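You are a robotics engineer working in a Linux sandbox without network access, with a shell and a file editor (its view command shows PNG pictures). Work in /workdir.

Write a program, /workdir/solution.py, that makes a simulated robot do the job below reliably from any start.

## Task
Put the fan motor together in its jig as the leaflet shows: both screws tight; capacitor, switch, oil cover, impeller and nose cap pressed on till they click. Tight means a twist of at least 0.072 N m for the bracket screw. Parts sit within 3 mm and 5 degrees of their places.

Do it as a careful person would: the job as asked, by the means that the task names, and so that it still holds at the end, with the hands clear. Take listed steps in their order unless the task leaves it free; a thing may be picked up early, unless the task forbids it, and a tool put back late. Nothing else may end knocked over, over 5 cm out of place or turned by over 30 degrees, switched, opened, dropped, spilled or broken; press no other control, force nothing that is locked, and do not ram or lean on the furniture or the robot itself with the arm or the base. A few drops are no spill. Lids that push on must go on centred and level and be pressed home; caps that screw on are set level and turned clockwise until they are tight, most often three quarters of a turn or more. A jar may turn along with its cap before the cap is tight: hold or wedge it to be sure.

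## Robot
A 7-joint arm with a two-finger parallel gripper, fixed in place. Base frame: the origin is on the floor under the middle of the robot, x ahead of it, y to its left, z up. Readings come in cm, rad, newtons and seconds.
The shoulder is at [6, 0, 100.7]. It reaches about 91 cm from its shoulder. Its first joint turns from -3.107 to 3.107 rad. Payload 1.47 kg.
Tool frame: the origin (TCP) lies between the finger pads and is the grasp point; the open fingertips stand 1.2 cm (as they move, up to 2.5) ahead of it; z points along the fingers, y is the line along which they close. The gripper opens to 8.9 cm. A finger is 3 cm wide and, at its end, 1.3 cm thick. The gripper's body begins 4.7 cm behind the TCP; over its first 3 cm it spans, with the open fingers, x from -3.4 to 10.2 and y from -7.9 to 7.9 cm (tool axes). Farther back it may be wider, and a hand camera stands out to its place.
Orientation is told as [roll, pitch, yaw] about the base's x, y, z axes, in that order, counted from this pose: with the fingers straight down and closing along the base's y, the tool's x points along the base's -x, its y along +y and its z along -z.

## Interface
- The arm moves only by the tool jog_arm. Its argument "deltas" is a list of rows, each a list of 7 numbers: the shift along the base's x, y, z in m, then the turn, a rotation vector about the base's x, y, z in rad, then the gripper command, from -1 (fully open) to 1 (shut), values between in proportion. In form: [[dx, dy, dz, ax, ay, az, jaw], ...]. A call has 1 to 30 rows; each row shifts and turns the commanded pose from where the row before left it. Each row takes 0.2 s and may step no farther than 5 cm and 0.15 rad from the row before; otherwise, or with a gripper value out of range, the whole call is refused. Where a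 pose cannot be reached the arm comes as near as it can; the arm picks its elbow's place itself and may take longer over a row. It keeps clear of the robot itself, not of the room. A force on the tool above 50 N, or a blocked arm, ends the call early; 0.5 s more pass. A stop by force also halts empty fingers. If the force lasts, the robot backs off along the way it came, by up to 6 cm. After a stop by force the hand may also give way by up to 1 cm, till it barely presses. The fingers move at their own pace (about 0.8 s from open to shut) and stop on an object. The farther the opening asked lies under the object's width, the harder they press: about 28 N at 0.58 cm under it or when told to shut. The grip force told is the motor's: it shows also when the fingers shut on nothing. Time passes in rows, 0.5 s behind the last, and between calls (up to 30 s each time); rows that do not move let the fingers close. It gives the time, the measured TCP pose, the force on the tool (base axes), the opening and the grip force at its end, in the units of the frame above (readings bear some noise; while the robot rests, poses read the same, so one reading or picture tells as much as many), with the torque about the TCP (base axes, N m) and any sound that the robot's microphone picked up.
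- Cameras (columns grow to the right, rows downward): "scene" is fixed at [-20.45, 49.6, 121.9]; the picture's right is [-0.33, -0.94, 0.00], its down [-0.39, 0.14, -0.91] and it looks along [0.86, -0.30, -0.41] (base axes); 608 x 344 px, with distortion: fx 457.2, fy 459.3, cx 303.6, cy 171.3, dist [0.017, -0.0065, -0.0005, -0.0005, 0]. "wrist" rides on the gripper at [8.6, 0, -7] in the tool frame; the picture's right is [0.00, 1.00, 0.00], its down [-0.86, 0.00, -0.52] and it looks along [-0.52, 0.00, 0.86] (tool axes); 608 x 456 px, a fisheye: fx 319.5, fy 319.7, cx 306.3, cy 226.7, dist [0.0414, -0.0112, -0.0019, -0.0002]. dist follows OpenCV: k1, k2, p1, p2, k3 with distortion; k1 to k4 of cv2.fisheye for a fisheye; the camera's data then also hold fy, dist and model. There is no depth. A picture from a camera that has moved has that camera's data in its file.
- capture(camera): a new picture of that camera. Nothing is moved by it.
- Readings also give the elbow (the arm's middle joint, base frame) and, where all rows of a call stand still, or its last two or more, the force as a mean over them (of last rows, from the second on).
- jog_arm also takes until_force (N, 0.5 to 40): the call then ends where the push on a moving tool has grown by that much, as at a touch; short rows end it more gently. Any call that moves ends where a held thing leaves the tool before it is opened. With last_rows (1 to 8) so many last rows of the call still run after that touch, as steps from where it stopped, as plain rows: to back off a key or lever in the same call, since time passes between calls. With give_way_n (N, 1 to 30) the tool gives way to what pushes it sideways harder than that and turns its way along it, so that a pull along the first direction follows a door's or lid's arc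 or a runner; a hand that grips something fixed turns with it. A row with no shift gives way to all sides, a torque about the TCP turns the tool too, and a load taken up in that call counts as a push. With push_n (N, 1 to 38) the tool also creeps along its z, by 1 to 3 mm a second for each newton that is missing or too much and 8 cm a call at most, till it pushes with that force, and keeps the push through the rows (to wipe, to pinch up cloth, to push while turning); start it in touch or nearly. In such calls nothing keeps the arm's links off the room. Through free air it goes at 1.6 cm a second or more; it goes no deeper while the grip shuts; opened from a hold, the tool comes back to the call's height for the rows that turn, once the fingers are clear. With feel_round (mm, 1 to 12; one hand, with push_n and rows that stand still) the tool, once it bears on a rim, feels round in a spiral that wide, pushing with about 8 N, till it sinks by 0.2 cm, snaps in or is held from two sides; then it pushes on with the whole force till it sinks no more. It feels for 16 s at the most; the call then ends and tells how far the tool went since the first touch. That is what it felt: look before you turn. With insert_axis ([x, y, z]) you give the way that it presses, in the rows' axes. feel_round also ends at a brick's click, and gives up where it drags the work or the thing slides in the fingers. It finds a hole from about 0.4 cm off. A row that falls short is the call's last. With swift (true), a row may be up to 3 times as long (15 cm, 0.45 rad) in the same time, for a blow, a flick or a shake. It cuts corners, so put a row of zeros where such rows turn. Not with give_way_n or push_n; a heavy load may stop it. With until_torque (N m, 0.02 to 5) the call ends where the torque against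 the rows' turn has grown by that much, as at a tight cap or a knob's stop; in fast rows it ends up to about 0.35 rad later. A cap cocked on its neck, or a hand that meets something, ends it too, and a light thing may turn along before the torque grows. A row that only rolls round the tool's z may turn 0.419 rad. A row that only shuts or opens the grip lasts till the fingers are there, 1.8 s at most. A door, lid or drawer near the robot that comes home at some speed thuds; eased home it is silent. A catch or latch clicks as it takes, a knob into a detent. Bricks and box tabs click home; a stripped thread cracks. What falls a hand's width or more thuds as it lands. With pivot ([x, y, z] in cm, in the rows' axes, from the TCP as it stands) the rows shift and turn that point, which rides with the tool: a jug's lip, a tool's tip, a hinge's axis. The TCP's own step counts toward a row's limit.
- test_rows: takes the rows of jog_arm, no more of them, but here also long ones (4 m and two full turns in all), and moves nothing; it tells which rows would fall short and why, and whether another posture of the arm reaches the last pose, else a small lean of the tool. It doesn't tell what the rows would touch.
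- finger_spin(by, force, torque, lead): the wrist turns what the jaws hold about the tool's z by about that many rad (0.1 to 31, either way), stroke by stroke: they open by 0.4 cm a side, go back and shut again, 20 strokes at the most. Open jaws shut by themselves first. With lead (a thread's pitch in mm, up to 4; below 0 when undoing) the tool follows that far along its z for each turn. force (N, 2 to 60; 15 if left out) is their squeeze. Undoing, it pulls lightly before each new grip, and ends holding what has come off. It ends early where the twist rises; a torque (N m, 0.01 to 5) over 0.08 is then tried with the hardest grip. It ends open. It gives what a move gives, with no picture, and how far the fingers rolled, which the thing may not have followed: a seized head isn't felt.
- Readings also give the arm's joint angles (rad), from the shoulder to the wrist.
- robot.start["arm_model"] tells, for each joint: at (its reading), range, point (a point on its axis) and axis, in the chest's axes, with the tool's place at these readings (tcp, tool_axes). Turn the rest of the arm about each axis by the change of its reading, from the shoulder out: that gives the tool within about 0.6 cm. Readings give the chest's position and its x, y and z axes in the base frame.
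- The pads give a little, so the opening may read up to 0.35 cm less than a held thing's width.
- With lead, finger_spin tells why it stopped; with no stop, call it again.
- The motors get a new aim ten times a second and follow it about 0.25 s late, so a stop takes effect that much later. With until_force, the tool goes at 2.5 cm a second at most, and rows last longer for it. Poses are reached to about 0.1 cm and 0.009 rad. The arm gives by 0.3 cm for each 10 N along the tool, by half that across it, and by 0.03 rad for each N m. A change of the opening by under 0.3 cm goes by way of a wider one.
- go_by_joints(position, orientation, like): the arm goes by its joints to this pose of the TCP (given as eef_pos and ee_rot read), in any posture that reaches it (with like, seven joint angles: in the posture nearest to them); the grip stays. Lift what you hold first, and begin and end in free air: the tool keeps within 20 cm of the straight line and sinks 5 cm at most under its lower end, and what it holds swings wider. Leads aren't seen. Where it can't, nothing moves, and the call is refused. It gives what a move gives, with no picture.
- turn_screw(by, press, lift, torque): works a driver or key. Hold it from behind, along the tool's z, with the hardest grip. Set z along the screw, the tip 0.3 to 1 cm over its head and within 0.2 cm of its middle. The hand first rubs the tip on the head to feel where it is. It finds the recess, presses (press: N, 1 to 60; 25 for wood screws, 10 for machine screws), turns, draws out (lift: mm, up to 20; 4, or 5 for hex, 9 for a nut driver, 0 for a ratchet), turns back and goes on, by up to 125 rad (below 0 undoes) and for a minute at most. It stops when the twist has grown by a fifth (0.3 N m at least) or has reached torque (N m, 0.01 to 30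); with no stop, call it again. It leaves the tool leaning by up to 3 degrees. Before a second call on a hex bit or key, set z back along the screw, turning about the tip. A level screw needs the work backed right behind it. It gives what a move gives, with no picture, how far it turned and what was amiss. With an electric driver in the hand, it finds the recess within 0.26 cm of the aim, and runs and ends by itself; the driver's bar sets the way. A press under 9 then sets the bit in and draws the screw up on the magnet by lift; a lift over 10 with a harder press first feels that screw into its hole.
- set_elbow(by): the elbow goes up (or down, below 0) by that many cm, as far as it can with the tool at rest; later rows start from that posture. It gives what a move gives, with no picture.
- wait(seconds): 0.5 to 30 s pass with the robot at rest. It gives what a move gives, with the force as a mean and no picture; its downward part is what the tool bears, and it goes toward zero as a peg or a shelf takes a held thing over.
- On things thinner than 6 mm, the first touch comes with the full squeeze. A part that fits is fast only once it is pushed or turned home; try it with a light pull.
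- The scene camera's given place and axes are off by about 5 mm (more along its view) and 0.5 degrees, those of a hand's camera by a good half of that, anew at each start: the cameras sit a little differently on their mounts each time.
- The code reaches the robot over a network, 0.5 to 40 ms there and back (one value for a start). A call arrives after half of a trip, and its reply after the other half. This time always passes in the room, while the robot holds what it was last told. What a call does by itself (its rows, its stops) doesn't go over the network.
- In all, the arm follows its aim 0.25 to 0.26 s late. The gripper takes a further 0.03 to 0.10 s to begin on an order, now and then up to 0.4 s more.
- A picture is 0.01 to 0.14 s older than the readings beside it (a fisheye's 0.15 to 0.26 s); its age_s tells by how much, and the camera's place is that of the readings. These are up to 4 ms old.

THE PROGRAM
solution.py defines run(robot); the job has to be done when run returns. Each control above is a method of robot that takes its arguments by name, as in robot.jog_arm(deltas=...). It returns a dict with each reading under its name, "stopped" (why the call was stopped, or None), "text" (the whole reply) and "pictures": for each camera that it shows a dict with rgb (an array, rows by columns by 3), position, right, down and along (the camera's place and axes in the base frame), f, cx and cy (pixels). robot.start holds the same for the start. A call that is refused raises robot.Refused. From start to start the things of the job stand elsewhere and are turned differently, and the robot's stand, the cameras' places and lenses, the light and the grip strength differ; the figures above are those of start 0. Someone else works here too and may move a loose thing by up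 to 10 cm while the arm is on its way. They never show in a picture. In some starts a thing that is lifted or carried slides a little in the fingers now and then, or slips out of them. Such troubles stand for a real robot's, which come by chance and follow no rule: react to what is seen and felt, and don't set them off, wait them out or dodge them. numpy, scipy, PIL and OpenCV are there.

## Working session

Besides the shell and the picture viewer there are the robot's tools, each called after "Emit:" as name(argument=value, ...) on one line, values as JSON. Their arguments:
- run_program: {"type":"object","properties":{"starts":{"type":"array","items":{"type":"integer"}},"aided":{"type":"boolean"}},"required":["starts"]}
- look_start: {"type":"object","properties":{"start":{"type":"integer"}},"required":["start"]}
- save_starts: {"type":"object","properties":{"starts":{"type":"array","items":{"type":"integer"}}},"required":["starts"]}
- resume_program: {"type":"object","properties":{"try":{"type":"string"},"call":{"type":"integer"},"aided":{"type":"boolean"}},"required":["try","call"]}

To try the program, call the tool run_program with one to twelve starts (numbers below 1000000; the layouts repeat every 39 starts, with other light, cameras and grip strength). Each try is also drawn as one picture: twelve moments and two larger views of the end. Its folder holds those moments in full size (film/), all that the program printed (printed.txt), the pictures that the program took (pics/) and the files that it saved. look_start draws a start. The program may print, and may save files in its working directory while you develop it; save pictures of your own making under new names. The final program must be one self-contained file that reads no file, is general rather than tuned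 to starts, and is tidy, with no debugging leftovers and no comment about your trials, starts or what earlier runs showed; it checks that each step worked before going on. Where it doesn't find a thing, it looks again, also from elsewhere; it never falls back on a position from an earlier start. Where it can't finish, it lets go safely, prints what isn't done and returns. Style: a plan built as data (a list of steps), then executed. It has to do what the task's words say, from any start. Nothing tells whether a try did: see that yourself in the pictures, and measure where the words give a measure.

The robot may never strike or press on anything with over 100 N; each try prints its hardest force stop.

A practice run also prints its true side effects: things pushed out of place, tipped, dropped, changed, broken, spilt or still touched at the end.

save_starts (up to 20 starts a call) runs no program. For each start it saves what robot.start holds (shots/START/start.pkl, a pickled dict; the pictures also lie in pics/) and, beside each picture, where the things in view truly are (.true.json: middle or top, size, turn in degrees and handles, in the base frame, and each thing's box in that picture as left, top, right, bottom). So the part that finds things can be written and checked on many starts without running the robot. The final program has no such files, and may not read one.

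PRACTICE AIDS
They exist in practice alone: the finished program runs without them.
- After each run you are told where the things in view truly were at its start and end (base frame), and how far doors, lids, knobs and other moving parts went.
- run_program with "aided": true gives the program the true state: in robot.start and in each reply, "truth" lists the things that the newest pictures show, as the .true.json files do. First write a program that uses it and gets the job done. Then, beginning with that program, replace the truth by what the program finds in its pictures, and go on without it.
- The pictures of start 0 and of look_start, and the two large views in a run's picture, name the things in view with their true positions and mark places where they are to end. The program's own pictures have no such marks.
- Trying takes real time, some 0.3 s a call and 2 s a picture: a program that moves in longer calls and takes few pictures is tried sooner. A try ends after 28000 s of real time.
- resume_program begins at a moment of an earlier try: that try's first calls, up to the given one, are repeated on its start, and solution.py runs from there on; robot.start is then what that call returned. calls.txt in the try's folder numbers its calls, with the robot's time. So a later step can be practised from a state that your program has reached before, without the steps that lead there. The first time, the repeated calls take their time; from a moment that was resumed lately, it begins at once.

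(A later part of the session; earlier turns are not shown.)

```bash
cd /workdir && cat src/10_geometry.py src/20_kit.py src/30_arm.py
```

```text
"""Puts the fan motor together in its jig.

Lengths are in cm, angles in rad, and poses are 4 x 4 matrices in the robot's base frame.
"""

from contextlib import suppress
from dataclasses import dataclass
from functools import cache, cached_property
from itertools import product
from operator import itemgetter

import cv2
import numpy as np
from scipy.spatial import cKDTree
from scipy.spatial.transform import Rotation

EX, EY, EZ = np.eye(3)
DEG = np.pi / 180
first = itemgetter(0)


class Trouble(Exception):
    """Something did not go as it should."""


class NoWay(Trouble):
    """The robot refused a move."""


# ---------------------------------------------------------------- geometry

def norm(v):
    return np.linalg.norm(v, axis=-1)


def unit(v):
    v = np.asarray(v, float)
    return v / (norm(v)[..., None] + 1e-12)


def cross(a, b):
    a, b = np.asarray(a), np.asarray(b)
    return a[..., [1, 2, 0]] * b[..., [2, 0, 1]] - a[..., [2, 0, 1]] * b[..., [1, 2, 0]]


def turn(vector):
    vector = np.asarray(vector, float)
    return Rotation.from_rotvec(vector.reshape(-1, 3)).as_matrix().reshape(vector.shape + (3,))


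def turn_between(a, b):
    """The rotation vector that takes the axes of pose a to those of pose b."""
    return Rotation.from_matrix(b[..., :3, :3] @ a[..., :3, :3].swapaxes(-1, -2)).as_rotvec()


def shortest_turn(a, b):
    """The rotation matrix that takes direction a to direction b."""
    a, b = unit(a), unit(b)
    axis = cross(a, b)
    return turn(np.arctan2(norm(axis), a @ b) * (unit(axis) if norm(axis) > 1e-6 else EX))


def wrap(angle, period=2 * np.pi):
    return (angle + period / 2) % period - period / 2


def pose(place=(0, 0, 0), axes=np.eye(3), yaw=0.0):
    """A pose, or a stack of poses: the axes turned about the vertical and set at a place."""
    place, axes = np.asarray(place, float), turn(np.multiply.outer(yaw, EZ)) @ axes
    m = np.zeros(np.broadcast_shapes(place.shape[:-1], axes.shape[:-2]) + (4, 4))
    m[..., :3, :3], m[..., :3, 3], m[..., 3, 3] = axes, place, 1
    return m


def inverse(m):
    return np.linalg.inv(m)


def apply(m, points):
    points = np.asarray(points)
    if points.ndim == 1:
        return m[..., :3, :3] @ points + m[..., :3, 3]
    return points @ m[..., :3, :3].swapaxes(-1, -2) + m[..., None, :3, 3]


def shifted(m, by):
    return pose(m[..., :3, 3] + by, m[..., :3, :3])


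def nudged(m, step, about):
    """The pose m after a shift by step[:3] and a turn by step[3:] about a point."""
    r = turn(step[3:])
    return pose(about + r @ (m[:3, 3] - about) + step[:3], r @ m[:3, :3])


def between(a, b, shares):
    """Poses on the straight way from pose a to pose b."""
    return pose(a[:3, 3] + np.outer(shares, b[:3, 3] - a[:3, 3]), turn(np.outer(shares, turn_between(a, b))) @ a[:3, :3])


def heading(m):
    return np.arctan2(m[..., 1, 0], m[..., 0, 0])


def ring(angles):
    return np.stack([np.cos(angles), np.sin(angles), np.zeros_like(angles)], -1)


def fractions(length, spacing):
    count = max(1, round(length / spacing))
    return (np.arange(count) + 0.5) / count


def span(a, b, spacing):
    return np.linspace(a, b, int(np.ceil(abs(b - a) / spacing)) + 1)


def lattice(*axes):
    return np.stack(np.meshgrid(*axes, indexing="ij"), -1).reshape(-1, len(axes))


def mirrored(boxes, axis=0):
    """The boxes and their mirror images."""
    boxes = np.array(boxes, float).reshape(-1, 3, 2)
    other = boxes.copy()
    other[:, axis] = -boxes[:, axis, ::-1]
    return np.concatenate([boxes, other]).reshape(-1, 6).tolist()


class Shape:
    """A solid of boxes (x0, x1, y0, y1, z0, z1), rods along z (x, y, radius, z0, z1), balls (z, radius)
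    and thin sheets (their outlines). Bores are rods that only add edges, lumps are rods without edges."""

    def __init__(self, boxes=(), rods=(), bores=(), lumps=(), balls=(), sheets=()):
        self.boxes = np.array(boxes, float).reshape(-1, 3, 2)
        self.rods, self.crisp = np.array([*rods, *lumps], float).reshape(-1, 5), rods
        self.bores, self.balls, self.sheets = bores, balls, sheets

    def distance(self, points):
        """The signed distance of points from the solid, sheets apart."""
        p = points[..., None, :]
        x, y, radius, z0, z1 = self.rods.T
        beyond = [np.maximum(self.boxes[:, :, 0] - p, p - self.boxes[:, :, 1]),
                  np.stack([np.hypot(p[..., 0] - x, p[..., 1] - y) - radius,
                            np.maximum(z0 - p[..., 2], p[..., 2] - z1)], -1)]
        found = [norm(d.clip(0)) + d.max(-1).clip(None, 0) for d in beyond]
        return np.concatenate(found + [norm(p - z * EZ) - r for z, r in self.balls], -1).min(-1)

    def hides(self, points, eye):
        """Which of the points does the solid hide from the eye?"""
        p = points[:, None, :]
        d = np.where(np.abs(eye - p) < 1e-9, 1e-9, eye - p)
        a, b = (self.boxes[:, :, 0] - p) / d, (self.boxes[:, :, 1] - p) / d
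        hidden = (np.minimum(a, b).max(-1).clip(0) < np.maximum(a, b).min(-1).clip(None, 1)).any(1)
        off, flat = p[..., :2] - self.rods[:, :2], d[..., :2]
        aa, ab = (flat ** 2).sum(-1), (off * flat).sum(-1)
        root = np.sqrt((ab ** 2 - aa * ((off ** 2).sum(-1) - self.rods[:, 2] ** 2)).clip(0))
        a, b = (self.rods[:, 3] - p[..., 2]) / d[..., 2], (self.rods[:, 4] - p[..., 2]) / d[..., 2]
        hidden |= (np.maximum((-ab - root) / aa, np.minimum(a, b)).clip(0)
                   < np.minimum((-ab + root) / aa, np.maximum(a, b)).clip(None, 1)).any(1)
        p, d = p[:, 0], d[:, 0]
        for z, radius in self.balls:
            nearest = (((z * EZ - p) * d).sum(1) / (d * d).sum(1)).clip(0, 1)
            hidden |= norm(p + nearest[:, None] * d - z * EZ) < radius
        for outline in self.sheets:
            middle = outline.mean(0)
            normal = np.linalg.svd(outline - middle)[2][2]
            meet = p + (((middle - p) @ normal) / (d @ normal))[:, None] * d
            sides = cross(np.roll(outline, -1, 0) - outline, meet[:, None] - outline) @ normal
            hidden |= ((sides > 0).all(1) | (sides < 0).all(1)) & (((meet - p) * unit(d)).sum(1) > 0.4)
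        return hidden

    @cache
    def creases(self, spacing):
        found = []
        for box, axis, sj, sk in product(self.boxes, range(3), (0, 1), (0, 1)):
            j, k = (axis + 1) % 3, (axis + 2) % 3
            length = box[axis, 1] - box[axis, 0]
            along = box[axis, 0] + length * fractions(length, spacing)
            p, out = np.empty((len(along), 3)), np.zeros(3)
            p[:, axis], p[:, j], p[:, k] = along, box[j, sj], box[k, sk]
            out[j], out[k] = 2 * sj - 1, 2 * sk - 1
            found.append((p, np.eye(3)[axis], out))
        for rounds, sign in ((self.crisp, 1), (self.bores, -0.2)):
            for x, y, radius, z0, z1 in rounds:
                out = ring(2 * np.pi * fractions(max(2 * np.pi * radius, 8 * spacing), spacing))
                found += [(out * radius + (x, y, z), cross(EZ, out), out * sign + EZ * up)
                          for z, up in ((z0, -1), (z1, 1))]
        for outline in self.sheets:
            found += [(a + fractions(norm(b - a), spacing)[:, None] * (b - a), unit(b - a), 0 * EZ)
                      for a, b in zip(outline[:-1], outline[1:])]
        return self._joined(found)

    @staticmethod
    def _joined(found):
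        return [np.concatenate([np.broadcast_to(f[i], f[0].shape) for f in found]) for i in range(3)]

    def edges(self, eye, spacing):
        """Points on the edges and outlines that the eye sees, and the edges' directions there."""
        found = [self.creases(spacing)]
        for x, y, radius, z0, z1 in self.crisp:
            towards = np.arctan2(eye[1] - y, eye[0] - x)
            half = np.arccos(min(1, radius / (np.hypot(eye[0] - x, eye[1] - y) + 1e-9)))
            heights = z0 + (z1 - z0) * fractions(z1 - z0, spacing)
            found += [(out * radius + (x, y, 0) + heights[:, None] * EZ, EZ, out)
                      for out in ring(towards + np.array([-half, half]))]
        for z, radius in self.balls:
            ray = eye - z * EZ
            sine = min(1, radius / norm(ray))
            round_it = ring(2 * np.pi * fractions(2 * np.pi * radius, spacing)) @ shortest_turn(EZ, ray).T
            out = round_it * np.sqrt(1 - sine ** 2) + unit(ray) * sine
            found.append((out * radius + z * EZ, cross(unit(ray), round_it), out))
        points, tangents, out = self._joined(found)
        seen = ~self.hides(points + 0.02 * out, eye)
        return points[seen], tangents[seen], out[seen]

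    @cache
    def skin(self, spacing):
        """Points spread over the surface, corners and rims included."""
        def circle(radius, x, y, z):
            count = max(2 * np.pi * radius, 6 * spacing) if radius > 0 else 0
            return ring(2 * np.pi * fractions(count, spacing)) * radius + (x, y, z)

        found = []
        for box in self.boxes:
            p = lattice(*[span(*side, spacing) for side in box])
            found.append(p[((p == box[:, 0]) | (p == box[:, 1])).any(1)])
        for x, y, radius, z0, z1 in self.rods:
            found += [circle(radius, x, y, z) for z in span(z0, z1, spacing)]
            found += [circle(r, x, y, z) for r in span(0, radius, spacing)[:-1] for z in (z0, z1)]
        for z, radius in self.balls:
            found += [circle(radius * np.sin(a), 0, 0, z + radius * np.cos(a))
                      for a in span(0, np.pi, spacing / radius)]
        for outline in self.sheets:
            rim = np.concatenate([np.linspace(a, b, int(norm(b - a) / spacing) + 2)[:-1]
                                  for a, b in zip(outline, np.roll(outline, -1, 0))])
            found += [rim + t * (outline.mean(0) - rim) for t in span(0, 0.97, spacing / 3)]
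        points = np.concatenate(found)
        return points[self.distance(points) > -0.02]

    @cached_property
    def pieces(self):
        """Clouds of points whose convex hulls make up the shape."""
        circle = ring(np.arange(12) * 30 * DEG)
        return ([lattice(*box) for box in self.boxes] + list(self.sheets)
                + [np.r_[circle * r + (x, y, z0), circle * r + (x, y, z1)] for x, y, r, z0, z1 in self.rods]
                + [Shape(balls=[ball]).skin(0.5) for ball in self.balls])


# ---------------------------------------------------------------- the kit

TABLE = 74.0
BENCH_FRONT, BENCH_RIGHT = -11.4, 30.0

# Each colour is a stretch in (log red/green, log blue/green), counted from the bench top's, and its spread.
PALETTE = {
    "bench": ((-0.02, -0.02), (0.01, 0.0), 0.03),
    "grey": ((0.11, 0.07), (0.2, 0.12), 0.035),
    "wood": ((0.3, -0.12), (0.47, -0.33), 0.055),
    "copper": ((0.35, 0.02), (0.8, -0.35), 0.07),
    "brass": ((0.22, -0.4), (0.5, -1.5), 0.11),
    "red": ((0.65, 0.05), (2.2, 0.1), 0.08),
    "blue": ((-0.05, 0.35), (-0.6, 1.0), 0.1),
    "teal": ((-0.22, 0.09), (-1.4, 0.09), 0.04),
    "green": ((-0.15, -0.25), (-0.5, -0.7), 0.09),
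}


@dataclass(eq=False)
class Kind:
    """What a kind of thing looks like and how it can lie."""
    shape: Shape
    colours: tuple = ()
    downs: tuple = ((0, 0, -1),)    # its own directions that can point down when it rests, the commonest first
    folds: int = 1                  # how many ways round its z are alike; 0 for a round thing
    reversible: bool = False        # the same upside down
    marks: tuple = ()               # spots of another colour
    tinted: Shape = None            # the pieces that have the colours, if not all have them

    @cached_property
    def middle(self):
        return EZ * (self.tinted or self.shape).skin(0.1)[:, 2].mean()

    @cached_property
    def size(self):
        return norm(self.shape.skin(0.3) - self.middle).max()

    @cached_property
    def probes(self):
        """Points on the thing, and points just outside it."""
        shape = self.tinted or self.shape
        chance, skin = np.random.default_rng(0), shape.skin(0.1)
        for x, y, radius, _, _ in shape.bores:
            skin = skin[np.hypot(skin[:, 0] - x, skin[:, 1] - y) > radius * (radius > 0.5)]
        around = chance.uniform(skin.min(0) - 0.7, skin.max(0) + 0.7, (6000, 3))
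        away = cKDTree(skin).query(around)[0]
        around = around[(away > 0.3) & (away < 0.7) & (shape.distance(around) > 0)]
        return chance.choice(skin, 140, replace=False).astype(np.float32), around[:140].astype(np.float32)


def corner_screws(x, y, top):
    return [(sx * (x - 0.6), sy * (y - 0.6), 0.26, top - 0.05, top + 0.02) for sx in (-1, 1) for sy in (-1, 1)]


def pair(x, y, radius, z0, z1, middle=0.0):
    return [(middle - x, y, radius, z0, z1), (middle + x, y, radius, z0, z1)]


def tube(radius, bore, height):
    return Shape(rods=[(0, 0, radius, 0, height)], bores=[(0, 0, bore, 0, height)])


UPRIGHT, UPENDED, SIDEWAYS = (0, 0, -1), (0, 0, 1), (0, -1, 0)
BLADE = np.array([(1.5, 0.9, 1.1), (3.4, 2.6, 1.17), (4.38, 3.04, 1.14), (5.7, 2.5, 1.06), (6.57, 0.93, 0.76),
                  (6.57, -0.93, 0.53), (5.7, -2.5, 0.33), (4.38, -3.04, 0.2), (3.4, -2.6, 0.19), (1.5, -0.9, 0.2)])

JIG = Kind(Shape([(-6.98, 6.98, -6.47, 6.47, 0, 1.2)] + mirrored([
    (1.38, 6, 2.36, 3.24, 1.2, 1.8), (5.14, 6, -3.25, 2.36, 1.2, 1.8), (4.02, 5.14, -3.25, -2.35, 1.2, 1.8)]),
    bores=corner_screws(6.98, 6.47, 1.2)))
HOLDER = Kind(Shape([(-7.52, 7.52, -2.27, 2.27, 0, 2.07)], pair(2.15, 0, 0.36, 2.07, 3.04, 2.64),
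                    [(-4.52, 0, 0.55, 0, 2.07)] + corner_screws(7.5, 2.25, 2.07)))
STRIP = Kind(Shape([(-6.02, 6.02, -1.52, 1.52, 0, 1.17)], bores=corner_screws(6, 1.5, 1.17)
                   + pair(0.7, 0, 0.21, 0, 1.17, -2.73) + pair(0.5, 0, 0.21, 0, 1.17, 3.15)))
SCREWDRIVER = Kind(Shape(rods=[(0, 0, 1.53, 1.9, 5.4), (0, 0, 1.17, 7.5, 9.8), (0, 0, 0.29, 9.8, 19.4)],
                         lumps=[(0, 0, 1.35, 5.4, 7.5)], balls=[(1.45, 1.5)]),
                   ("green",), (SIDEWAYS,), 0, marks=(((0, 0, 4), "grey"), ((0, 0, 13), "grey"), ((0, 0, 17), "grey")),
                   tinted=Shape(rods=[(0, 0, 1.3, 0.2, 1.9), (0, 0, 1.17, 7.5, 9.7)]))
FOOT = Kind(Shape(
    [(-4.98, 4.98, -2.19, 2.19, 0, 1.21), (-1.67, 1.67, -5.37, -2.19, 0, 0.42), (-1.52, 1.52, -5.31, -3.68, 0.42, 1.28),
     (-1.18, 1.18, 2.19, 5.38, 0, 0.42), (-1.12, 1.12, 3.81, 5.38, 0.42, 1.28)],
    pair(4, 0, 0.59, 1.97, 5.59) + pair(4, 0, 0.86, 1.21, 1.97),
    [(0, 0, 0.94, 0.4, 1.21)] + pair(4, 0, 0.23, 4, 5.59) + pair(0.71, -4.5, 0.22, 0.6, 1.28)
    + pair(0.5, 4.6, 0.22, 0.6, 1.28)),
    ("grey", "brass"), (UPRIGHT, (0, 0.63, 0.78), (0, -0.63, 0.78)), marks=(((0, 4.6, 1), "brass"), ((0, -4.5, 1), "grey")))
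CAPACITOR = Kind(Shape([(-1.68, 1.68, -0.71, 0.71, 0.68, 3.17)], pair(0.7, 0, 0.08, 0, 0.68)),
                 ("grey",), (SIDEWAYS, (1, 0, 0), UPENDED), 2, marks=(((-0.7, 0, 0.2), "speck"), ((0.7, 0, 0.2), "speck")))
SWITCH = Kind(Shape([(-1, 1, -0.75, 0.75, 0.68, 2.67)], pair(0.5, 0, 0.08, 0, 0.68) + [(0, 0, 0.31, 2.67, 3.17)]),
              ("brass",), (SIDEWAYS, (1, 0, 0)), 2,
              marks=(((0, 0, 3), "grey"), ((-0.5, 0, 0.2), "speck"), ((0.5, 0, 0.2), "speck")))
PLAIN_BUSH = Kind(tube(0.87, 0.55, 1.6), ("brass",), (UPRIGHT, SIDEWAYS), 0, True)
STATOR = Kind(Shape(rods=[(0, 0, 2.79, 0.47, 3.06)] + pair(4, 0, 0.94, 0.47, 3.0), lumps=[(0, 0, 2.3, 0, 3.55)],
                    bores=pair(4, 0, 0.72, 0.47, 3.0) + [(0, 0, 1.5, 0.3, 3.25)]),
              ("grey", "copper"), (UPRIGHT, SIDEWAYS), 2, True, (((0, 2.1, 3.3), "copper"), ((0, -2.1, 3.3), "copper")))
ROTOR = Kind(Shape(rods=[(0, 0, 0.5, 0, 1.63), (0, 0, 1.35, 1.63, 3.84), (0, 0, 0.49, 3.84, 7.32),
                         (0, 0, 0.29, 7.32, 10.6)]), ("grey",), (UPRIGHT, SIDEWAYS, (0, -1, 0.157)), 0)
SPACER = Kind(tube(0.8, 0.53, 1.02), ("red",), (UPRIGHT, SIDEWAYS), 0, True)
TOP_BRACKET = Kind(Shape([(-5, 5, -1.5, 1.5, 0.55, 1.33)], lumps=pair(4, 0, 0.9, 0, 0.55),
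                         bores=[(0, 0, 0.91, 0.55, 1.33)] + pair(4, 0, 0.32, 0.55, 1.33)),
                   ("grey",), (UPRIGHT, UPENDED, SIDEWAYS), 2)
SCREW = Kind(Shape(rods=[(0, 0, 0.24, 0, 1.63), (0, 0, 0.44, 1.63, 1.99)]),
             ("speck",), (UPRIGHT, UPENDED, (0, -1, -0.123)), 0)
FLANGED_BUSH = Kind(Shape(rods=[(0, 0, 0.84, 0, 0.9), (0, 0, 1.25, 0.9, 1.71)], bores=[(0, 0, 0.54, 0, 1.71)]),
                    ("brass",), (UPRIGHT, UPENDED, SIDEWAYS, (0, -1, -0.45)), 0)
OIL_COVER = Kind(Shape(rods=[(0, 0, 1.6, 0, 1.22)], bores=[(0, 0, 0.53, 0.85, 1.22), (0, 0, 1.32, 0, 0.85)]),
                 ("blue",), (UPRIGHT, UPENDED, SIDEWAYS), 0)
IMPELLER = Kind(Shape(rods=[(0, 0, 1.6, 0, 2.18)], bores=[(0, 0, 0.37, 0, 2.18)],
                      sheets=[BLADE @ turn(EZ * a * DEG).T for a in (0, 120, 240)]), ("teal",), (UPRIGHT, UPENDED), 3)
NOSE_CAP = Kind(Shape(rods=[(0, 0, 1.11, 0, 1.1)], balls=[(1.08, 1.06)]), ("grey",), (UPRIGHT, SIDEWAYS), 0)

FIXTURES = {"jig": (JIG, (0, 0)), "holder": (HOLDER, (17.535, 9.99)), "strip": (STRIP, (16.53, 4.29))}

# The loose things, in the order in which they are looked for: a found one explains its part of the pictures.
LOOSE = {"impeller": IMPELLER, "oil cover": OIL_COVER, "spacer": SPACER, "foot bracket": FOOT,
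         "screwdriver": SCREWDRIVER, "stator": STATOR, "top bracket": TOP_BRACKET, "rotor": ROTOR,
         "flanged bush": FLANGED_BUSH, "plain bush": PLAIN_BUSH, "switch": SWITCH, "capacitor": CAPACITOR, "nose cap": NOSE_CAP,
         "first screw": SCREW, "second screw": SCREW}


# ---------------------------------------------------------------- the arm and its hand

WIDE_OPEN = 8.85
LENS = pose((8.6, 0, -7), turn(-31.2 * DEG * EY) @ turn(90 * DEG * EZ))


def fingertip(opening):
    """How far the fingertips stand ahead of the TCP."""
    return np.sqrt(5.5 ** 2 - (opening / 2 - 0.9035) ** 2) - 3.004


def aimed(bearing, tilt):
    """Tool axes with the camera's side towards a bearing and the fingers leaning that way by a tilt."""
    return turn(np.multiply.outer(bearing, EZ)) @ turn(np.multiply.outer(tilt, -EY)) @ np.diag([1.0, -1, -1])


@cache
def fingers(opening):
    side, tip = opening / 2, fingertip(opening)
    return Shape(mirrored([(-1.52, 1.52, side, side + 1.3, tip - 1.3, tip),
                           (-1.52, 1.52, side, side + 1.7, tip - 3.8, tip - 1.3),
                           (-1.52, 1.52, side + 0.3, min(side + 4.3, 4.9 + 0.68 * side), tip - 7, tip - 3.8)], axis=1))


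PALM = Shape([(-3.5, 3.5, -6.3, 6.3, -15, -4.6), (3.5, 11.1, -2.8, 2.8, -14, -6.5), (-6, -3.5, -2, 2, -13.5, -9.8)],
             [(0, 0, 4.3, -28, -15)])
JOINT = Shape(balls=[(0, 5.7)])


@cache
def hand_points(opening):
    """Points on the hand, in the tool's axes."""
    return np.concatenate([fingers(opening).skin(0.5), PALM.skin(1.3)]).astype(np.float32)


class Chain:
    """The arm's kinematics. Solutions twist the upper arm and the forearm as little as they can."""

    def __init__(self, start):
        model = start["arm_model"]
        chest = pose(start["chest position"], np.transpose(start["chest axes"]))
        self.home, self.range = np.array(model["at"]), np.array(model["range"])
        self.points, self.axes = apply(chest, model["point"]), unit(model["axis"]) @ chest[:3, :3].T
        self.tool = chest @ pose(model["tcp"], np.transpose(model["tool_axes"]))
        self.shoulder = self.points[0]

    def forward(self, joints):
        """The tool's poses, and the joints' places and axes, for rows of joint angles."""
        frame, points, axes = np.tile(np.eye(4), (len(joints), 1, 1)), [], []
        for point, axis, angle in zip(self.points, self.axes, (joints - self.home).T):
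            points.append(apply(frame, point))
            axes.append(frame[:, :3, :3] @ axis)
            r = turn(np.outer(angle, axis))
            frame = frame @ pose(point - r @ point, r)
        return frame @ self.tool, np.stack(points, 1), np.stack(axes, 1)

    def guess(self, tools):
        """Rough joint angles for tool poses, with the elbow up."""
        wrist = apply(tools, -25 * EZ) - self.shoulder
        bearing = np.arctan2(wrist[:, 1], wrist[:, 0])
        lift = ((norm(wrist[:, :2]) - 33) / 32).clip(-0.2, 1.2)
        ahead, left, up = (turn(np.outer(-bearing, EZ)) @ tools[:, :3, 2:3])[..., 0].T
        below = -ahead * np.cos(lift) - up * np.sin(lift)
        bend = np.copysign(np.arcsin(np.hypot(left, below).clip(0, 1)), below)
        twist = np.arctan2(left * np.sign(bend), np.abs(below) + 0.1)
        joints = np.c_[bearing, 0.4 + 0.3 * lift, 0 * lift, 2.4 - 0.7 * lift, twist, bend, 0 * lift]
        roll = self.forward(joints)[0][:, :3, :2].swapaxes(1, 2) @ tools[:, :3, :2]
        joints[:, 6] = np.arctan2(roll[:, 1, 0] - roll[:, 0, 1], roll[:, 0, 0] + roll[:, 1, 1])
        return joints

    def solve(self, tools, seed=None):
        """Joint angles for a stack of tool poses, and which of them the arm reaches."""
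        joints = self.guess(tools) if seed is None else np.zeros((len(tools), 7)) + seed
        straight = np.array([0, 0, 8e-4, 0, 1.5e-4, 0, 0])
        busy, miss = np.arange(len(tools)), np.ones(len(tools))
        for _ in range(30):
            reached, points, axes = self.forward(joints[busy])
            error = np.c_[(tools[busy, :3, 3] - reached[:, :3, 3]) / 30, turn_between(reached, tools[busy])]
            slope = np.concatenate([cross(axes, reached[:, None, :3, 3] - points) / 30, axes], 2)
            pull = slope @ error[..., None] - (straight * joints[busy])[..., None]
            step = np.linalg.solve(slope @ slope.swapaxes(1, 2) + np.diag(straight + 3e-4), pull)[..., 0]
            size = np.abs(step).max(1)
            joints[busy] += step * np.minimum(1, 0.4 / (size + 1e-9))[:, None]
            miss[busy] = norm(error)
            busy = busy[size > 4e-3]
            if not len(busy):
                break
        joints[:, 6] = wrap(joints[:, 6])
        return joints, (miss < 8e-3) & (joints[:, 3] > 0.5) & (self.leeway(joints) > 0.06)

    def leeway(self, joints):
        return np.minimum(joints - self.range[:, 0], self.range[:, 1] - joints).min(1)

    def strains(self, tools):
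        """Joint angles for tool poses, and how awkward they are; without end where they leave no room to move."""
        joints, reached = self.solve(tools)
        _, _, upper, elbow, fore, bend, roll = np.abs(joints).T
        easy = reached & (self.leeway(joints) > 0.18) & (elbow > 0.85) & (upper < 0.8) & (fore < 2.1) & (roll < 2.75)
        strain = 0.03 * roll + 2 * (np.abs(elbow - 1.9) - 0.8).clip(0) + (0.25 - bend).clip(0)
        return joints, np.where(easy, strain, np.inf)

    def link_points(self, joints):
        """Points on the wrist, the elbow and the forearm, which bulges to one side at the wrist."""
        _, points, axes = self.forward(joints)
        wrist, elbow, along, bulge = points[:, 5], points[:, 3], axes[:, 4], points[:, 5] - 5.2 * axes[:, 5]
        middles = np.stack([wrist, bulge - along, bulge - 6 * along, bulge - 11 * along, wrist - 16 * along, elbow], 1)
        return (middles[:, :, None] + JOINT.skin(2.5)).reshape(len(joints), -1, 3)


class Arm:
    """Moves the arm and keeps its last readings."""

    READINGS = np.diag([-1.0, 1, -1])

    def __init__(self, robot):
        self.robot, self.chain, self.reply = robot, Chain(robot.start), robot.start
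        self.aim, self.jaw, self.clicks = self.tool, -1.0, 0

    @property
    def tool(self):
        return pose(self.reply["eef_pos"], Rotation.from_euler("xyz", self.reply["ee_rot"]).as_matrix() @ self.READINGS)

    @property
    def joints(self):
        return np.array(self.reply["joint angles"])

    @property
    def opening(self):
        return self.reply["gripper_width"]

    def call(self, control, **arguments):
        """Works a control. Tells whether it ended at the force or the torque that was asked."""
        try:
            self.reply = getattr(self.robot, control)(**arguments)
        except self.robot.Refused as refusal:
            raise NoWay(f"the robot refused: {refusal}") from None
        self.clicks += any(line.startswith("heard") and ("snap" in line or "click" in line)
                           for line in self.reply["text"].splitlines())
        stopped = self.reply["stopped"]
        if stopped:
            self.aim = self.tool
            if "asked" not in stopped:
                raise Trouble(stopped)
        return bool(stopped)

    def jog(self, goal, step=3.0, twist_step=0.14, **guards):
        """Moves in a straight line. Tells whether a guard ended the move."""
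        shift, twist = goal[:3, 3] - self.aim[:3, 3], turn_between(self.aim, goal)
        count = int(max(1, np.ceil(norm(shift) / step), np.ceil(norm(twist) / twist_step)))
        rows = [[*(shift / count / 100).tolist(), *(twist / count).tolist(), self.jaw]] * count
        for row in range(0, count, 30):
            if self.call("jog_arm", deltas=rows[row:row + 30], **guards):
                return True
        self.aim = goal
        return False

    def trim(self, goal, tolerance=0.04, tries=3):
        """Takes out what the arm misses a pose by."""
        for _ in range(tries):
            miss = goal[:3, 3] - self.tool[:3, 3]
            if np.abs(miss).max() < tolerance or norm(miss) > 0.5:
                break
            self.jog(shifted(self.aim, miss))
        self.aim = goal

    def swing(self, goal, joints, halvings=3):
        """Moves by the joints. A wide way, or one that the robot refuses, is taken by halves, at last straight."""
        way = np.linspace(self.joints, joints, 9)
        tools = self.chain.forward(way)[0]
        places, angles = tools[:, :3, 3], Rotation.from_matrix(goal[:3, :3] @ self.READINGS).as_euler("xyz")
        aside = places - np.linspace(places[0], places[-1], 9)
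        if norm(aside).max() < 16 and places[:, 2].min() > places[[0, -1], 2].min() - 4:
            with suppress(NoWay):
                self.call("go_by_joints", position=goal[:3, 3].tolist(), orientation=angles.tolist(), like=joints.tolist())
                self.aim = goal
                return
        if halvings:
            self.swing(tools[4], way[4], halvings - 1)
            self.swing(goal, joints, halvings - 1)
        else:
            self.jog(goal, 2.0)

    def grip(self, opening):
        """Opens the fingers so far; at zero they squeeze."""
        self.jaw = float(np.clip(1 - (opening + 0.05) / 4.45, -1, 1)) if opening else 1.0
        self.call("jog_arm", deltas=[[0.0] * 6 + [self.jaw]])

    def ratchet(self, angle, strokes):
        """Shuts the fingers, rolls the hand, opens them as before and rolls back, so many times."""
        roll = np.r_[0, 0, 0, self.aim[:3, 2] * angle / 4]
        rows = [[*(roll * way).tolist(), jaw] for sign, jaw in ((1, 1.0), (-1, self.jaw)) for way in (0, *[sign] * 4)]
        for done in range(0, strokes, 3):
            self.call("jog_arm", deltas=rows * min(3, strokes - done))

    def picture(self, camera="wrist"):
        self.call("wait", seconds=0.5)
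        return self.robot.capture(camera=camera)["pictures"][camera]
```

```bash
cd /workdir && cat src/35_relief.py src/40_view.py src/50_fit.py
```

```text
# ---------------------------------------------------------------- free space

class Relief:
    """A map of heights over and around the bench, in the jig's axes."""

    CELL, CORNER, CELLS = 0.1, np.array([-62.0, -70.0]), (1020, 1200)

    def __init__(self, bench, leaflet, heights=None):
        self.bench, self.back, self.leaflet, self.widened = bench, inverse(bench).astype(np.float32), leaflet, {}
        self.heights = np.zeros(self.CELLS, np.float32) if heights is None else heights

    @classmethod
    def of_room(cls, bench, shoulder, leaflet, doubt=0.0):
        """The wall, the door, the leaflet, the neighbouring kit and the robot's own stand."""
        u, v = np.indices(cls.CELLS) * cls.CELL + cls.CORNER[:, None, None]
        base = apply(inverse(bench), shoulder)
        from_base = np.hypot(u - base[0], v - base[1])

        def block(height, u0, u1, v0, v1):
            return height * ((u > u0 - doubt) & (u < u1 + doubt) & (v > v0 - doubt) & (v < v1 + doubt))

        foot, slope, middle = leaflet
        heights = np.max([
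            block(200, 34.5, 99, -99, 99), block(200, 30.35, 99, -99, -4.9),
            ((v - foot - slope * u + 0.1 + doubt) * 1.45).clip(0, 27) * block(1, middle - 21.5, middle + 21.5, 0, 99),
            ((v - 23.5 + doubt) * 1.45).clip(0, 27) * block(1, -99, -35, 0, 99),
            block(1.4, -99, -29.7, 7.8, 18.7), block(4.5, -99, -30.6, 10.4, 17.2), block(8, -99, -38, 7.8, 18.7),
            block(2.2, -99, -34.1, -9, 2.2), 3 * (from_base < 20), 35 * (from_base < 8)], 0)
        return cls(bench, leaflet, heights.astype(np.float32))

    def cells(self, local):
        index = ((local[..., :2] - self.CORNER.astype(np.float32)) / self.CELL + 0.5).astype(np.int32)
        return index[..., 0].clip(0, self.CELLS[0] - 1), index[..., 1].clip(0, self.CELLS[1] - 1)

    def adding(self, things):
        heights = self.heights.copy()
        for thing in things:
            local = apply(self.back @ thing.pose, thing.kind.shape.skin(0.1))
            np.maximum.at(heights, self.cells(local), local[:, 2].astype(np.float32))
        return Relief(self.bench, self.leaflet, heights)

    def before_leaflet(self, points):
        u, v, z = apply(self.back, points).T
        return (v < self.leaflet[0] + self.leaflet[1] * u + 0.5 * z - 0.35) | (np.abs(u - self.leaflet[2]) > 22)

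    def height_at(self, point):
        u, v = self.cells(apply(self.back, point))
        return self.heights[max(u - 1, 0):u + 2, max(v - 1, 0):v + 2].max()

    def headroom(self, poses, points, margin=0.0):
        """For each pose, how far its points keep above all that stands within a margin of them."""
        if margin not in self.widened:
            width = 2 * round(margin / self.CELL) + 1
            self.widened[margin] = cv2.dilate(self.heights, cv2.getStructuringElement(cv2.MORPH_ELLIPSE, (width, width)))
        local = apply((self.back @ poses).astype(np.float32), points.astype(np.float32))
        return (local[..., 2] - self.widened[margin][self.cells(local)]).min(-1)


# ---------------------------------------------------------------- pictures

class View:
    """A picture, with the camera's pose and the hand that stands in its way."""

    def __init__(self, picture, tool=None, opening=WIDE_OPEN, mount=np.eye(4)):
        self.rgb, self.tool, self.fingers = picture["rgb"], tool, fingers(round(opening, 1))
        self.focal = np.array([picture["f"], picture.get("fy", picture["f"])])
        self.centre = np.array([picture["cx"], picture["cy"]])
        self.lens, self.fisheye = picture.get("dist", np.zeros(5)), picture.get("model") == "fisheye"
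        axes = Rotation.from_matrix(np.transpose([picture[k] for k in ("right", "down", "along")])).as_matrix()
        self.nominal = pose(picture["position"], axes) if tool is None else tool @ LENS
        self.pose = self.nominal @ mount

    @property
    def eye(self):
        return self.pose[:3, 3]

    def project(self, points):
        """Pixels of points; those far off the axis land outside the picture."""
        local = (points - self.eye) @ self.pose[:3, :3]
        radius = np.hypot(local[..., 0], local[..., 1]) + 1e-9
        angle, k = np.arctan2(radius, local[..., 2]), self.lens
        if self.fisheye:
            square = angle.clip(0, 1.3) ** 2
            spread = angle * (1 + square * (k[0] + square * (k[1] + square * (k[2] + square * k[3]))))
        else:
            flat = np.tan(angle.clip(0, 1.0))
            spread = flat * (1 + k[0] * flat ** 2 + k[1] * flat ** 4)
        return local[..., :2] * (spread / radius)[..., None] * self.focal + self.centre

    @staticmethod
    def sample(image, pixels, method=cv2.INTER_LINEAR):
        pixels = pixels.astype(np.float32)
        return cv2.remap(image, pixels[..., 0], pixels[..., 1], method)

    def shows(self, pixels):
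        """Which pixels lie in the picture's sharp part, above the gripper's body?"""
        height, width = self.rgb.shape[:2]
        inside = (pixels > 5).all(-1) & (pixels < (width - 6, height * (0.89 if self.fisheye else 0.98))).all(-1)
        return inside & (norm((pixels - self.centre) / self.focal) < 1.08)

    def unhidden(self, points, things):
        """The indices of the points that are in the picture, with neither a finger nor a thing before them."""
        kept = np.flatnonzero(self.shows(self.project(points)) & (points[:, 2] > TABLE - 0.15))
        middle = points.mean(0)
        ray, size = unit(middle - self.eye), norm(points - middle).max()
        screens = [(self.fingers, self.tool)] + [(thing.kind.shape, thing.pose) for thing in things
                                                 if norm(cross(thing.middle - self.eye, ray)) < thing.kind.size + size]
        for shape, place in screens:
            back = inverse(place)
            kept = kept[~shape.hides(apply(back, points[kept]), apply(back, self.eye))]
        return kept

    @cached_property
    def tones(self):
        """The picture with dark parts and colours brought out, for finding edges."""
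        root = np.sqrt(cv2.GaussianBlur(self.rgb.astype(np.float32), (0, 0), 0.6) + 10)
        return 2 * root - root.mean(-1, keepdims=True)

    @cached_property
    def clear(self):
        """1 where a pixel shows the room, 0 where it shows the hand."""
        height, width = self.rgb.shape[:2]
        mask = self.shows(np.stack(np.meshgrid(np.arange(width), np.arange(height)), -1)).astype(np.uint8)
        if self.tool is not None:
            self.blot(mask, self.tool, self.fingers.pieces, 9)
        return mask.astype(np.float32)

    def blot(self, mask, place, pieces, rim):
        """Clears the pixels of a mask that convex pieces cover, and a rim round them."""
        for piece in pieces:
            pixels = self.project(apply(place, (piece[:, None] + piece).reshape(-1, 3) / 2))
            outline = cv2.convexHull(pixels.round().astype(np.int32))
            cv2.fillConvexPoly(mask, outline, 0)
            cv2.polylines(mask, [outline], True, 0, rim)

    @cached_property
    def logs(self):
        """Per pixel: log brightness, log red over green and log blue over green."""
        red, green, blue = np.log(cv2.GaussianBlur(self.rgb.astype(np.float32), (0, 0), 0.8) + 6).transpose(2, 0, 1)
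        return np.stack([(red + green + blue) / 3, red - green, blue - green], -1)

    def paint(self, bench, green, leaflet):
        """Works out how likely each pixel is of each colour, given the bench top's own green."""
        hue, odds = self.logs[..., 1:] - green[1:].astype(np.float32), {}
        grain = 0.012 * np.exp(green[0] - self.logs[..., 0]).astype(np.float32)
        for name, (start, end, spread) in PALETTE.items():
            start, way = np.float32(start), np.float32(end) - np.float32(start)
            off = hue - start - ((hue - start) @ way / (way @ way)).clip(0, 1)[..., None] * way
            odds[name] = (1 + (off ** 2).sum(-1) / (4 * (spread ** 2 + grain ** 2))) ** -4
        total = sum(odds.values()) + 1e-3
        self.colours = {name: value / total for name, value in odds.items()}
        top = np.ones(total.shape, np.uint8)
        for u, row in lattice(np.arange(BENCH_RIGHT, -50, -5), range(8)):
            tile = lattice((u - 5, u), (row / 8, (row + 1) / 8), (0,))
            tile[:, 1] = BENCH_FRONT + tile[:, 1] * (leaflet[0] + leaflet[1] * tile[:, 0] - BENCH_FRONT)
            self.blot(top, bench, [tile], 1)
        self.beyond = top.astype(np.float32)
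        unusual = 0
        for width in (17, 31):
            usual = np.log(cv2.medianBlur(self.rgb, width).astype(np.float32) + 6)
            odd = self.logs - np.stack([usual.mean(-1), usual[..., 0] - usual[..., 1], usual[..., 2] - usual[..., 1]], -1)
            unusual = np.maximum(unusual, (norm(odd * np.float32([1, 3, 3])) / 0.25 - 0.4).clip(0, 1))
        pale = self.colours["grey"] + 0.5 * (self.colours["bench"] + self.colours["wood"] + self.colours["copper"])
        self.colours["speck"] = cv2.GaussianBlur(unusual * pale, (0, 0), 1.0)
        self.colours["grey"] *= 1 - 0.55 * self.beyond * (1 - 0.6 * unusual)

    def flatten(self, image, points):
        """An image's values at a sheet of points, and how much they count."""
        pixels = self.project(points)
        return self.sample(image, pixels), self.sample(self.clear, pixels)

    def nearest_edges(self, points, tangents, reach):
        """For points on edges: how many pixels off the picture's edge lies, how sure that is,
        and how that offset changes as the point moves."""
        pixels = self.project(points)
        slopes = np.stack([self.project(points + 0.01 * axis) - pixels for axis in np.eye(3)], -1) / 0.01
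        along = unit((slopes @ tangents[..., None])[..., 0])
        across = along[:, ::-1] * (-1, 1)
        half = max(2, int(2.5 * reach))
        steps = np.arange(-half - 1, half + 1.01, 0.5)
        line = pixels[:, None] + across[:, None] * steps[:, None]
        profile = sum(self.sample(self.tones, line + k * along[:, None], cv2.INTER_CUBIC) for k in (-1, 0, 1)) / 3
        change = norm(profile[:, 2:] - profile[:, :-2])
        before, here, after, steps = change[:, :-2], change[:, 1:-1], change[:, 2:], steps[2:-2]
        merit = ((here >= after) & (here > before)) * here.clip(0, 1) * np.exp(-0.5 * (steps / reach) ** 2)
        best = np.arange(len(points)), merit.argmax(1)
        offset = steps[best[1]] + 0.25 * (before - after)[best] / (before - 2 * here + after)[best].clip(None, -1e-6)
        weight = (merit[best] > 0) * ((here[best] - 0.12) / 0.5).clip(0, 1)
        return offset.clip(-half, half), weight, (across[:, None] @ slopes)[:, 0]


# ---------------------------------------------------------------- fitting shapes to pictures

@dataclass(eq=False)
class Thing:
    name: str
    kind: Kind
    pose: np.ndarray = None

    @property
    def middle(self):
        return apply(self.pose, self.kind.middle)


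def visible_edges(thing, view, others):
    """Points on the edges of a thing that a view should show, and their directions, in the thing's axes."""
    distance = norm(thing.middle - view.eye)
    spacing = next((s for s in (0.12, 0.2, 0.35) if s > distance / 110 * min(2, 0.6 + thing.kind.size / 5)), 0.6)
    points, tangents, out = thing.kind.shape.edges(apply(inverse(thing.pose), view.eye), spacing)
    placed = apply(thing.pose, points + 0.03 * out)
    kept = view.unhidden(placed, [other for other in others if other is not thing])
    return points[kept], tangents[kept]


def pulls(place, edges, view, reach):
    """Edge points in the room, their offsets in the picture, the offsets' weights and slopes."""
    points = apply(place, edges[0])
    offset, weight, slope = view.nearest_edges(points, edges[1] @ place[:3, :3].T, reach)
    weight *= np.where(points[:, 2] < TABLE + 0.1, 0.25, 1) / (1 + (2 * offset / reach) ** 2)
    return points, offset, weight, slope


def fit(things, views, others, slack, reaches=(4, 3, 2, 1.5, 1, 1), axes=np.eye(3), about=None, worth=np.inf):
    """Moves things together till their edges lie on those in the views. The slack tells how far they may
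    be off along and about the axes; a view is worth so many separate readings at most.
    Returns the share of their edges that the views bear out."""
    about, moved = things[0].middle if about is None else about, np.zeros(6)
    basis = np.kron(np.eye(2), axes)
    stiffness = np.diag(1 / np.maximum(slack, 1e-4) ** 2)
    found = shown = 0
    for round_, reach in enumerate(reaches):
        if round_ % 3 == 0:
            seen = [(thing, view, visible_edges(thing, view, others)) for thing in things for view in views]
        normal, pull, found, shown = stiffness.copy(), -stiffness @ moved, 0, 0
        for thing, view, edges in seen:
            if len(edges[0]):
                points, offset, weight, slope = pulls(thing.pose, edges, view, reach)
                rows = np.c_[slope, cross(points - about, slope)] @ basis
                counted = weight / (reach ** 2 + 2 * weight.sum() / worth)
                normal += rows.T @ (rows * counted[:, None])
                pull += rows.T @ (counted * offset)
                found += weight.sum()
                shown += np.where(points[:, 2] < TABLE + 0.1, 0.25, 1).sum()
        step = np.linalg.solve(normal, pull)
        moved += step
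        for thing in things:
            thing.pose = nudged(thing.pose, basis @ step, about)
        about = about + axes @ step[:3]
    return found / (shown + 5)


def calibrate(fixtures, views, others, mount, reaches):
    """Fits the fixtures and the camera's place on its mount together. Returns that place."""
    size = 6 + 3 * len(fixtures)
    for reach in reaches:
        normal, pull = np.eye(size) * 10, np.zeros(size)
        for view, (index, thing) in product(views, enumerate(fixtures)):
            edges = visible_edges(thing, view, others)
            if len(edges[0]) and norm(thing.middle - view.eye) < 45:
                points, offset, weight, slope = pulls(thing.pose, edges, view, reach)
                rows, axes = np.zeros((len(points), size)), view.pose[:3, :3]
                rows[:, :6] = -np.c_[slope @ axes, cross(points - view.eye, slope) @ axes]
                rows[:, 6 + 3 * index:9 + 3 * index] = np.c_[slope[:, :2], cross(points - thing.middle, slope)[:, 2]]
                normal += rows.T @ (rows * weight[:, None])
                pull += rows.T @ (weight * offset)
        step = np.linalg.solve(normal, pull)
        mount = mount @ pose(step[:3], turn(step[3:6]))
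        for view in views:
            view.pose = view.nominal @ mount
        for thing, (x, y, yaw) in zip(fixtures, step[6:].reshape(-1, 3)):
            thing.pose = nudged(thing.pose, np.array([x, y, 0, 0, 0, yaw]), thing.middle)
    return mount


def find_bench(views, middle, half, cell, yaws):
    """Where the wooden fixtures stand on the green bench, near a place: the jig's pose and how well it fits."""
    def sheet(extent):
        steps = np.arange(-extent, extent + cell / 2, cell)
        return lattice(steps, steps, [0]).reshape(len(steps), len(steps), 3)

    maps = []
    for height in (1.2, 0):
        total, count = 0, 1e-3
        for view in views:
            logs, seen = view.flatten(view.logs, sheet(half + 36) + (*middle[:2], TABLE + height))
            red, blue = logs[..., 1], logs[..., 2]
            if height:
                match = ((red - blue - 0.35) / 0.2).clip(0, 1) * ((red - 0.05) / 0.1).clip(0, 1)
            else:
                match = ((-red - blue - 0.1) / 0.1).clip(0, 1) * (-red / 0.05).clip(0, 1)
            total, count = total + seen * (2 * match - 1), count + seen
        maps.append((total / count).astype(np.float32))
    found = []
    for yaw in yaws:
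        u, v, _ = (sheet(36) @ turn(yaw * EZ)).transpose(2, 0, 1)
        off = np.min([np.maximum(np.abs(u - x) - kind.shape.boxes[0, 0, 1], np.abs(v - y) - kind.shape.boxes[0, 1, 1])
                      for kind, (x, y) in FIXTURES.values()], 0)
        beyond, near = np.maximum(u - 30, -11 - v), (u > -25) & (v < 22)
        patterns = [(off < 0, (off > 0.5) & (off < 4)), (near & (beyond < 0) & (off > 1), near & (beyond > 0) & (beyond < 6))]
        score = sum(cv2.matchTemplate(image, (yes / yes.sum() - no / no.sum()).astype(np.float32), cv2.TM_CCORR)
                    for image, (yes, no) in zip(maps, patterns))
        place = np.array(np.unravel_index(score.argmax(), score.shape)) * cell - half + middle[:2]
        found.append((pose((*place, TABLE), yaw=yaw), score.max()))
    return max(found, key=lambda entry: entry[1])


def bench_green(views, bench):
    """The bench top's own brightness and hue in the views."""
    spots = apply(bench, lattice(np.arange(-28, 29), np.arange(-10, 23), [0]))[None]
    return np.median(np.concatenate([logs[clear > 0.99] for logs, clear in (v.flatten(v.logs, spots) for v in views)]), 0)


def find_leaflet(views, bench, green):
    """The line v = a + b u along which the leaflet's foot meets the bench, and the u of its middle."""
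    u, v = np.arange(-33, 30.1, 0.5), np.arange(14, 36, 0.1)
    spots, rise = apply(bench, lattice(u, v, [0])).reshape(len(u), len(v), 3), 0
    for view in views:
        logs, clear = view.flatten(view.logs, spots)
        paper = (norm(logs[..., 1:] - green[1:]) / 0.15).clip(0, 1)
        rise += sum(np.roll(paper, -k, 1) - np.roll(paper, k, 1) for k in (1, 3, 5)) * np.roll(clear, -5, 1) * clear
    lines = lattice(np.arange(20, 30, 0.1), np.arange(-0.12, 0.12, 0.005))
    rows = ((lines[:, :1] + lines[:, 1:] * u - v[0]) / 0.1).round().astype(int)
    along = rise[np.arange(len(u)), rows]
    best = along.sum(1).argmax()
    under = np.convolve((along[best] / np.median(along[best])).clip(0, 1), np.ones(85), "valid")
    return (*lines[best], u[42 + under.argmax()])
```

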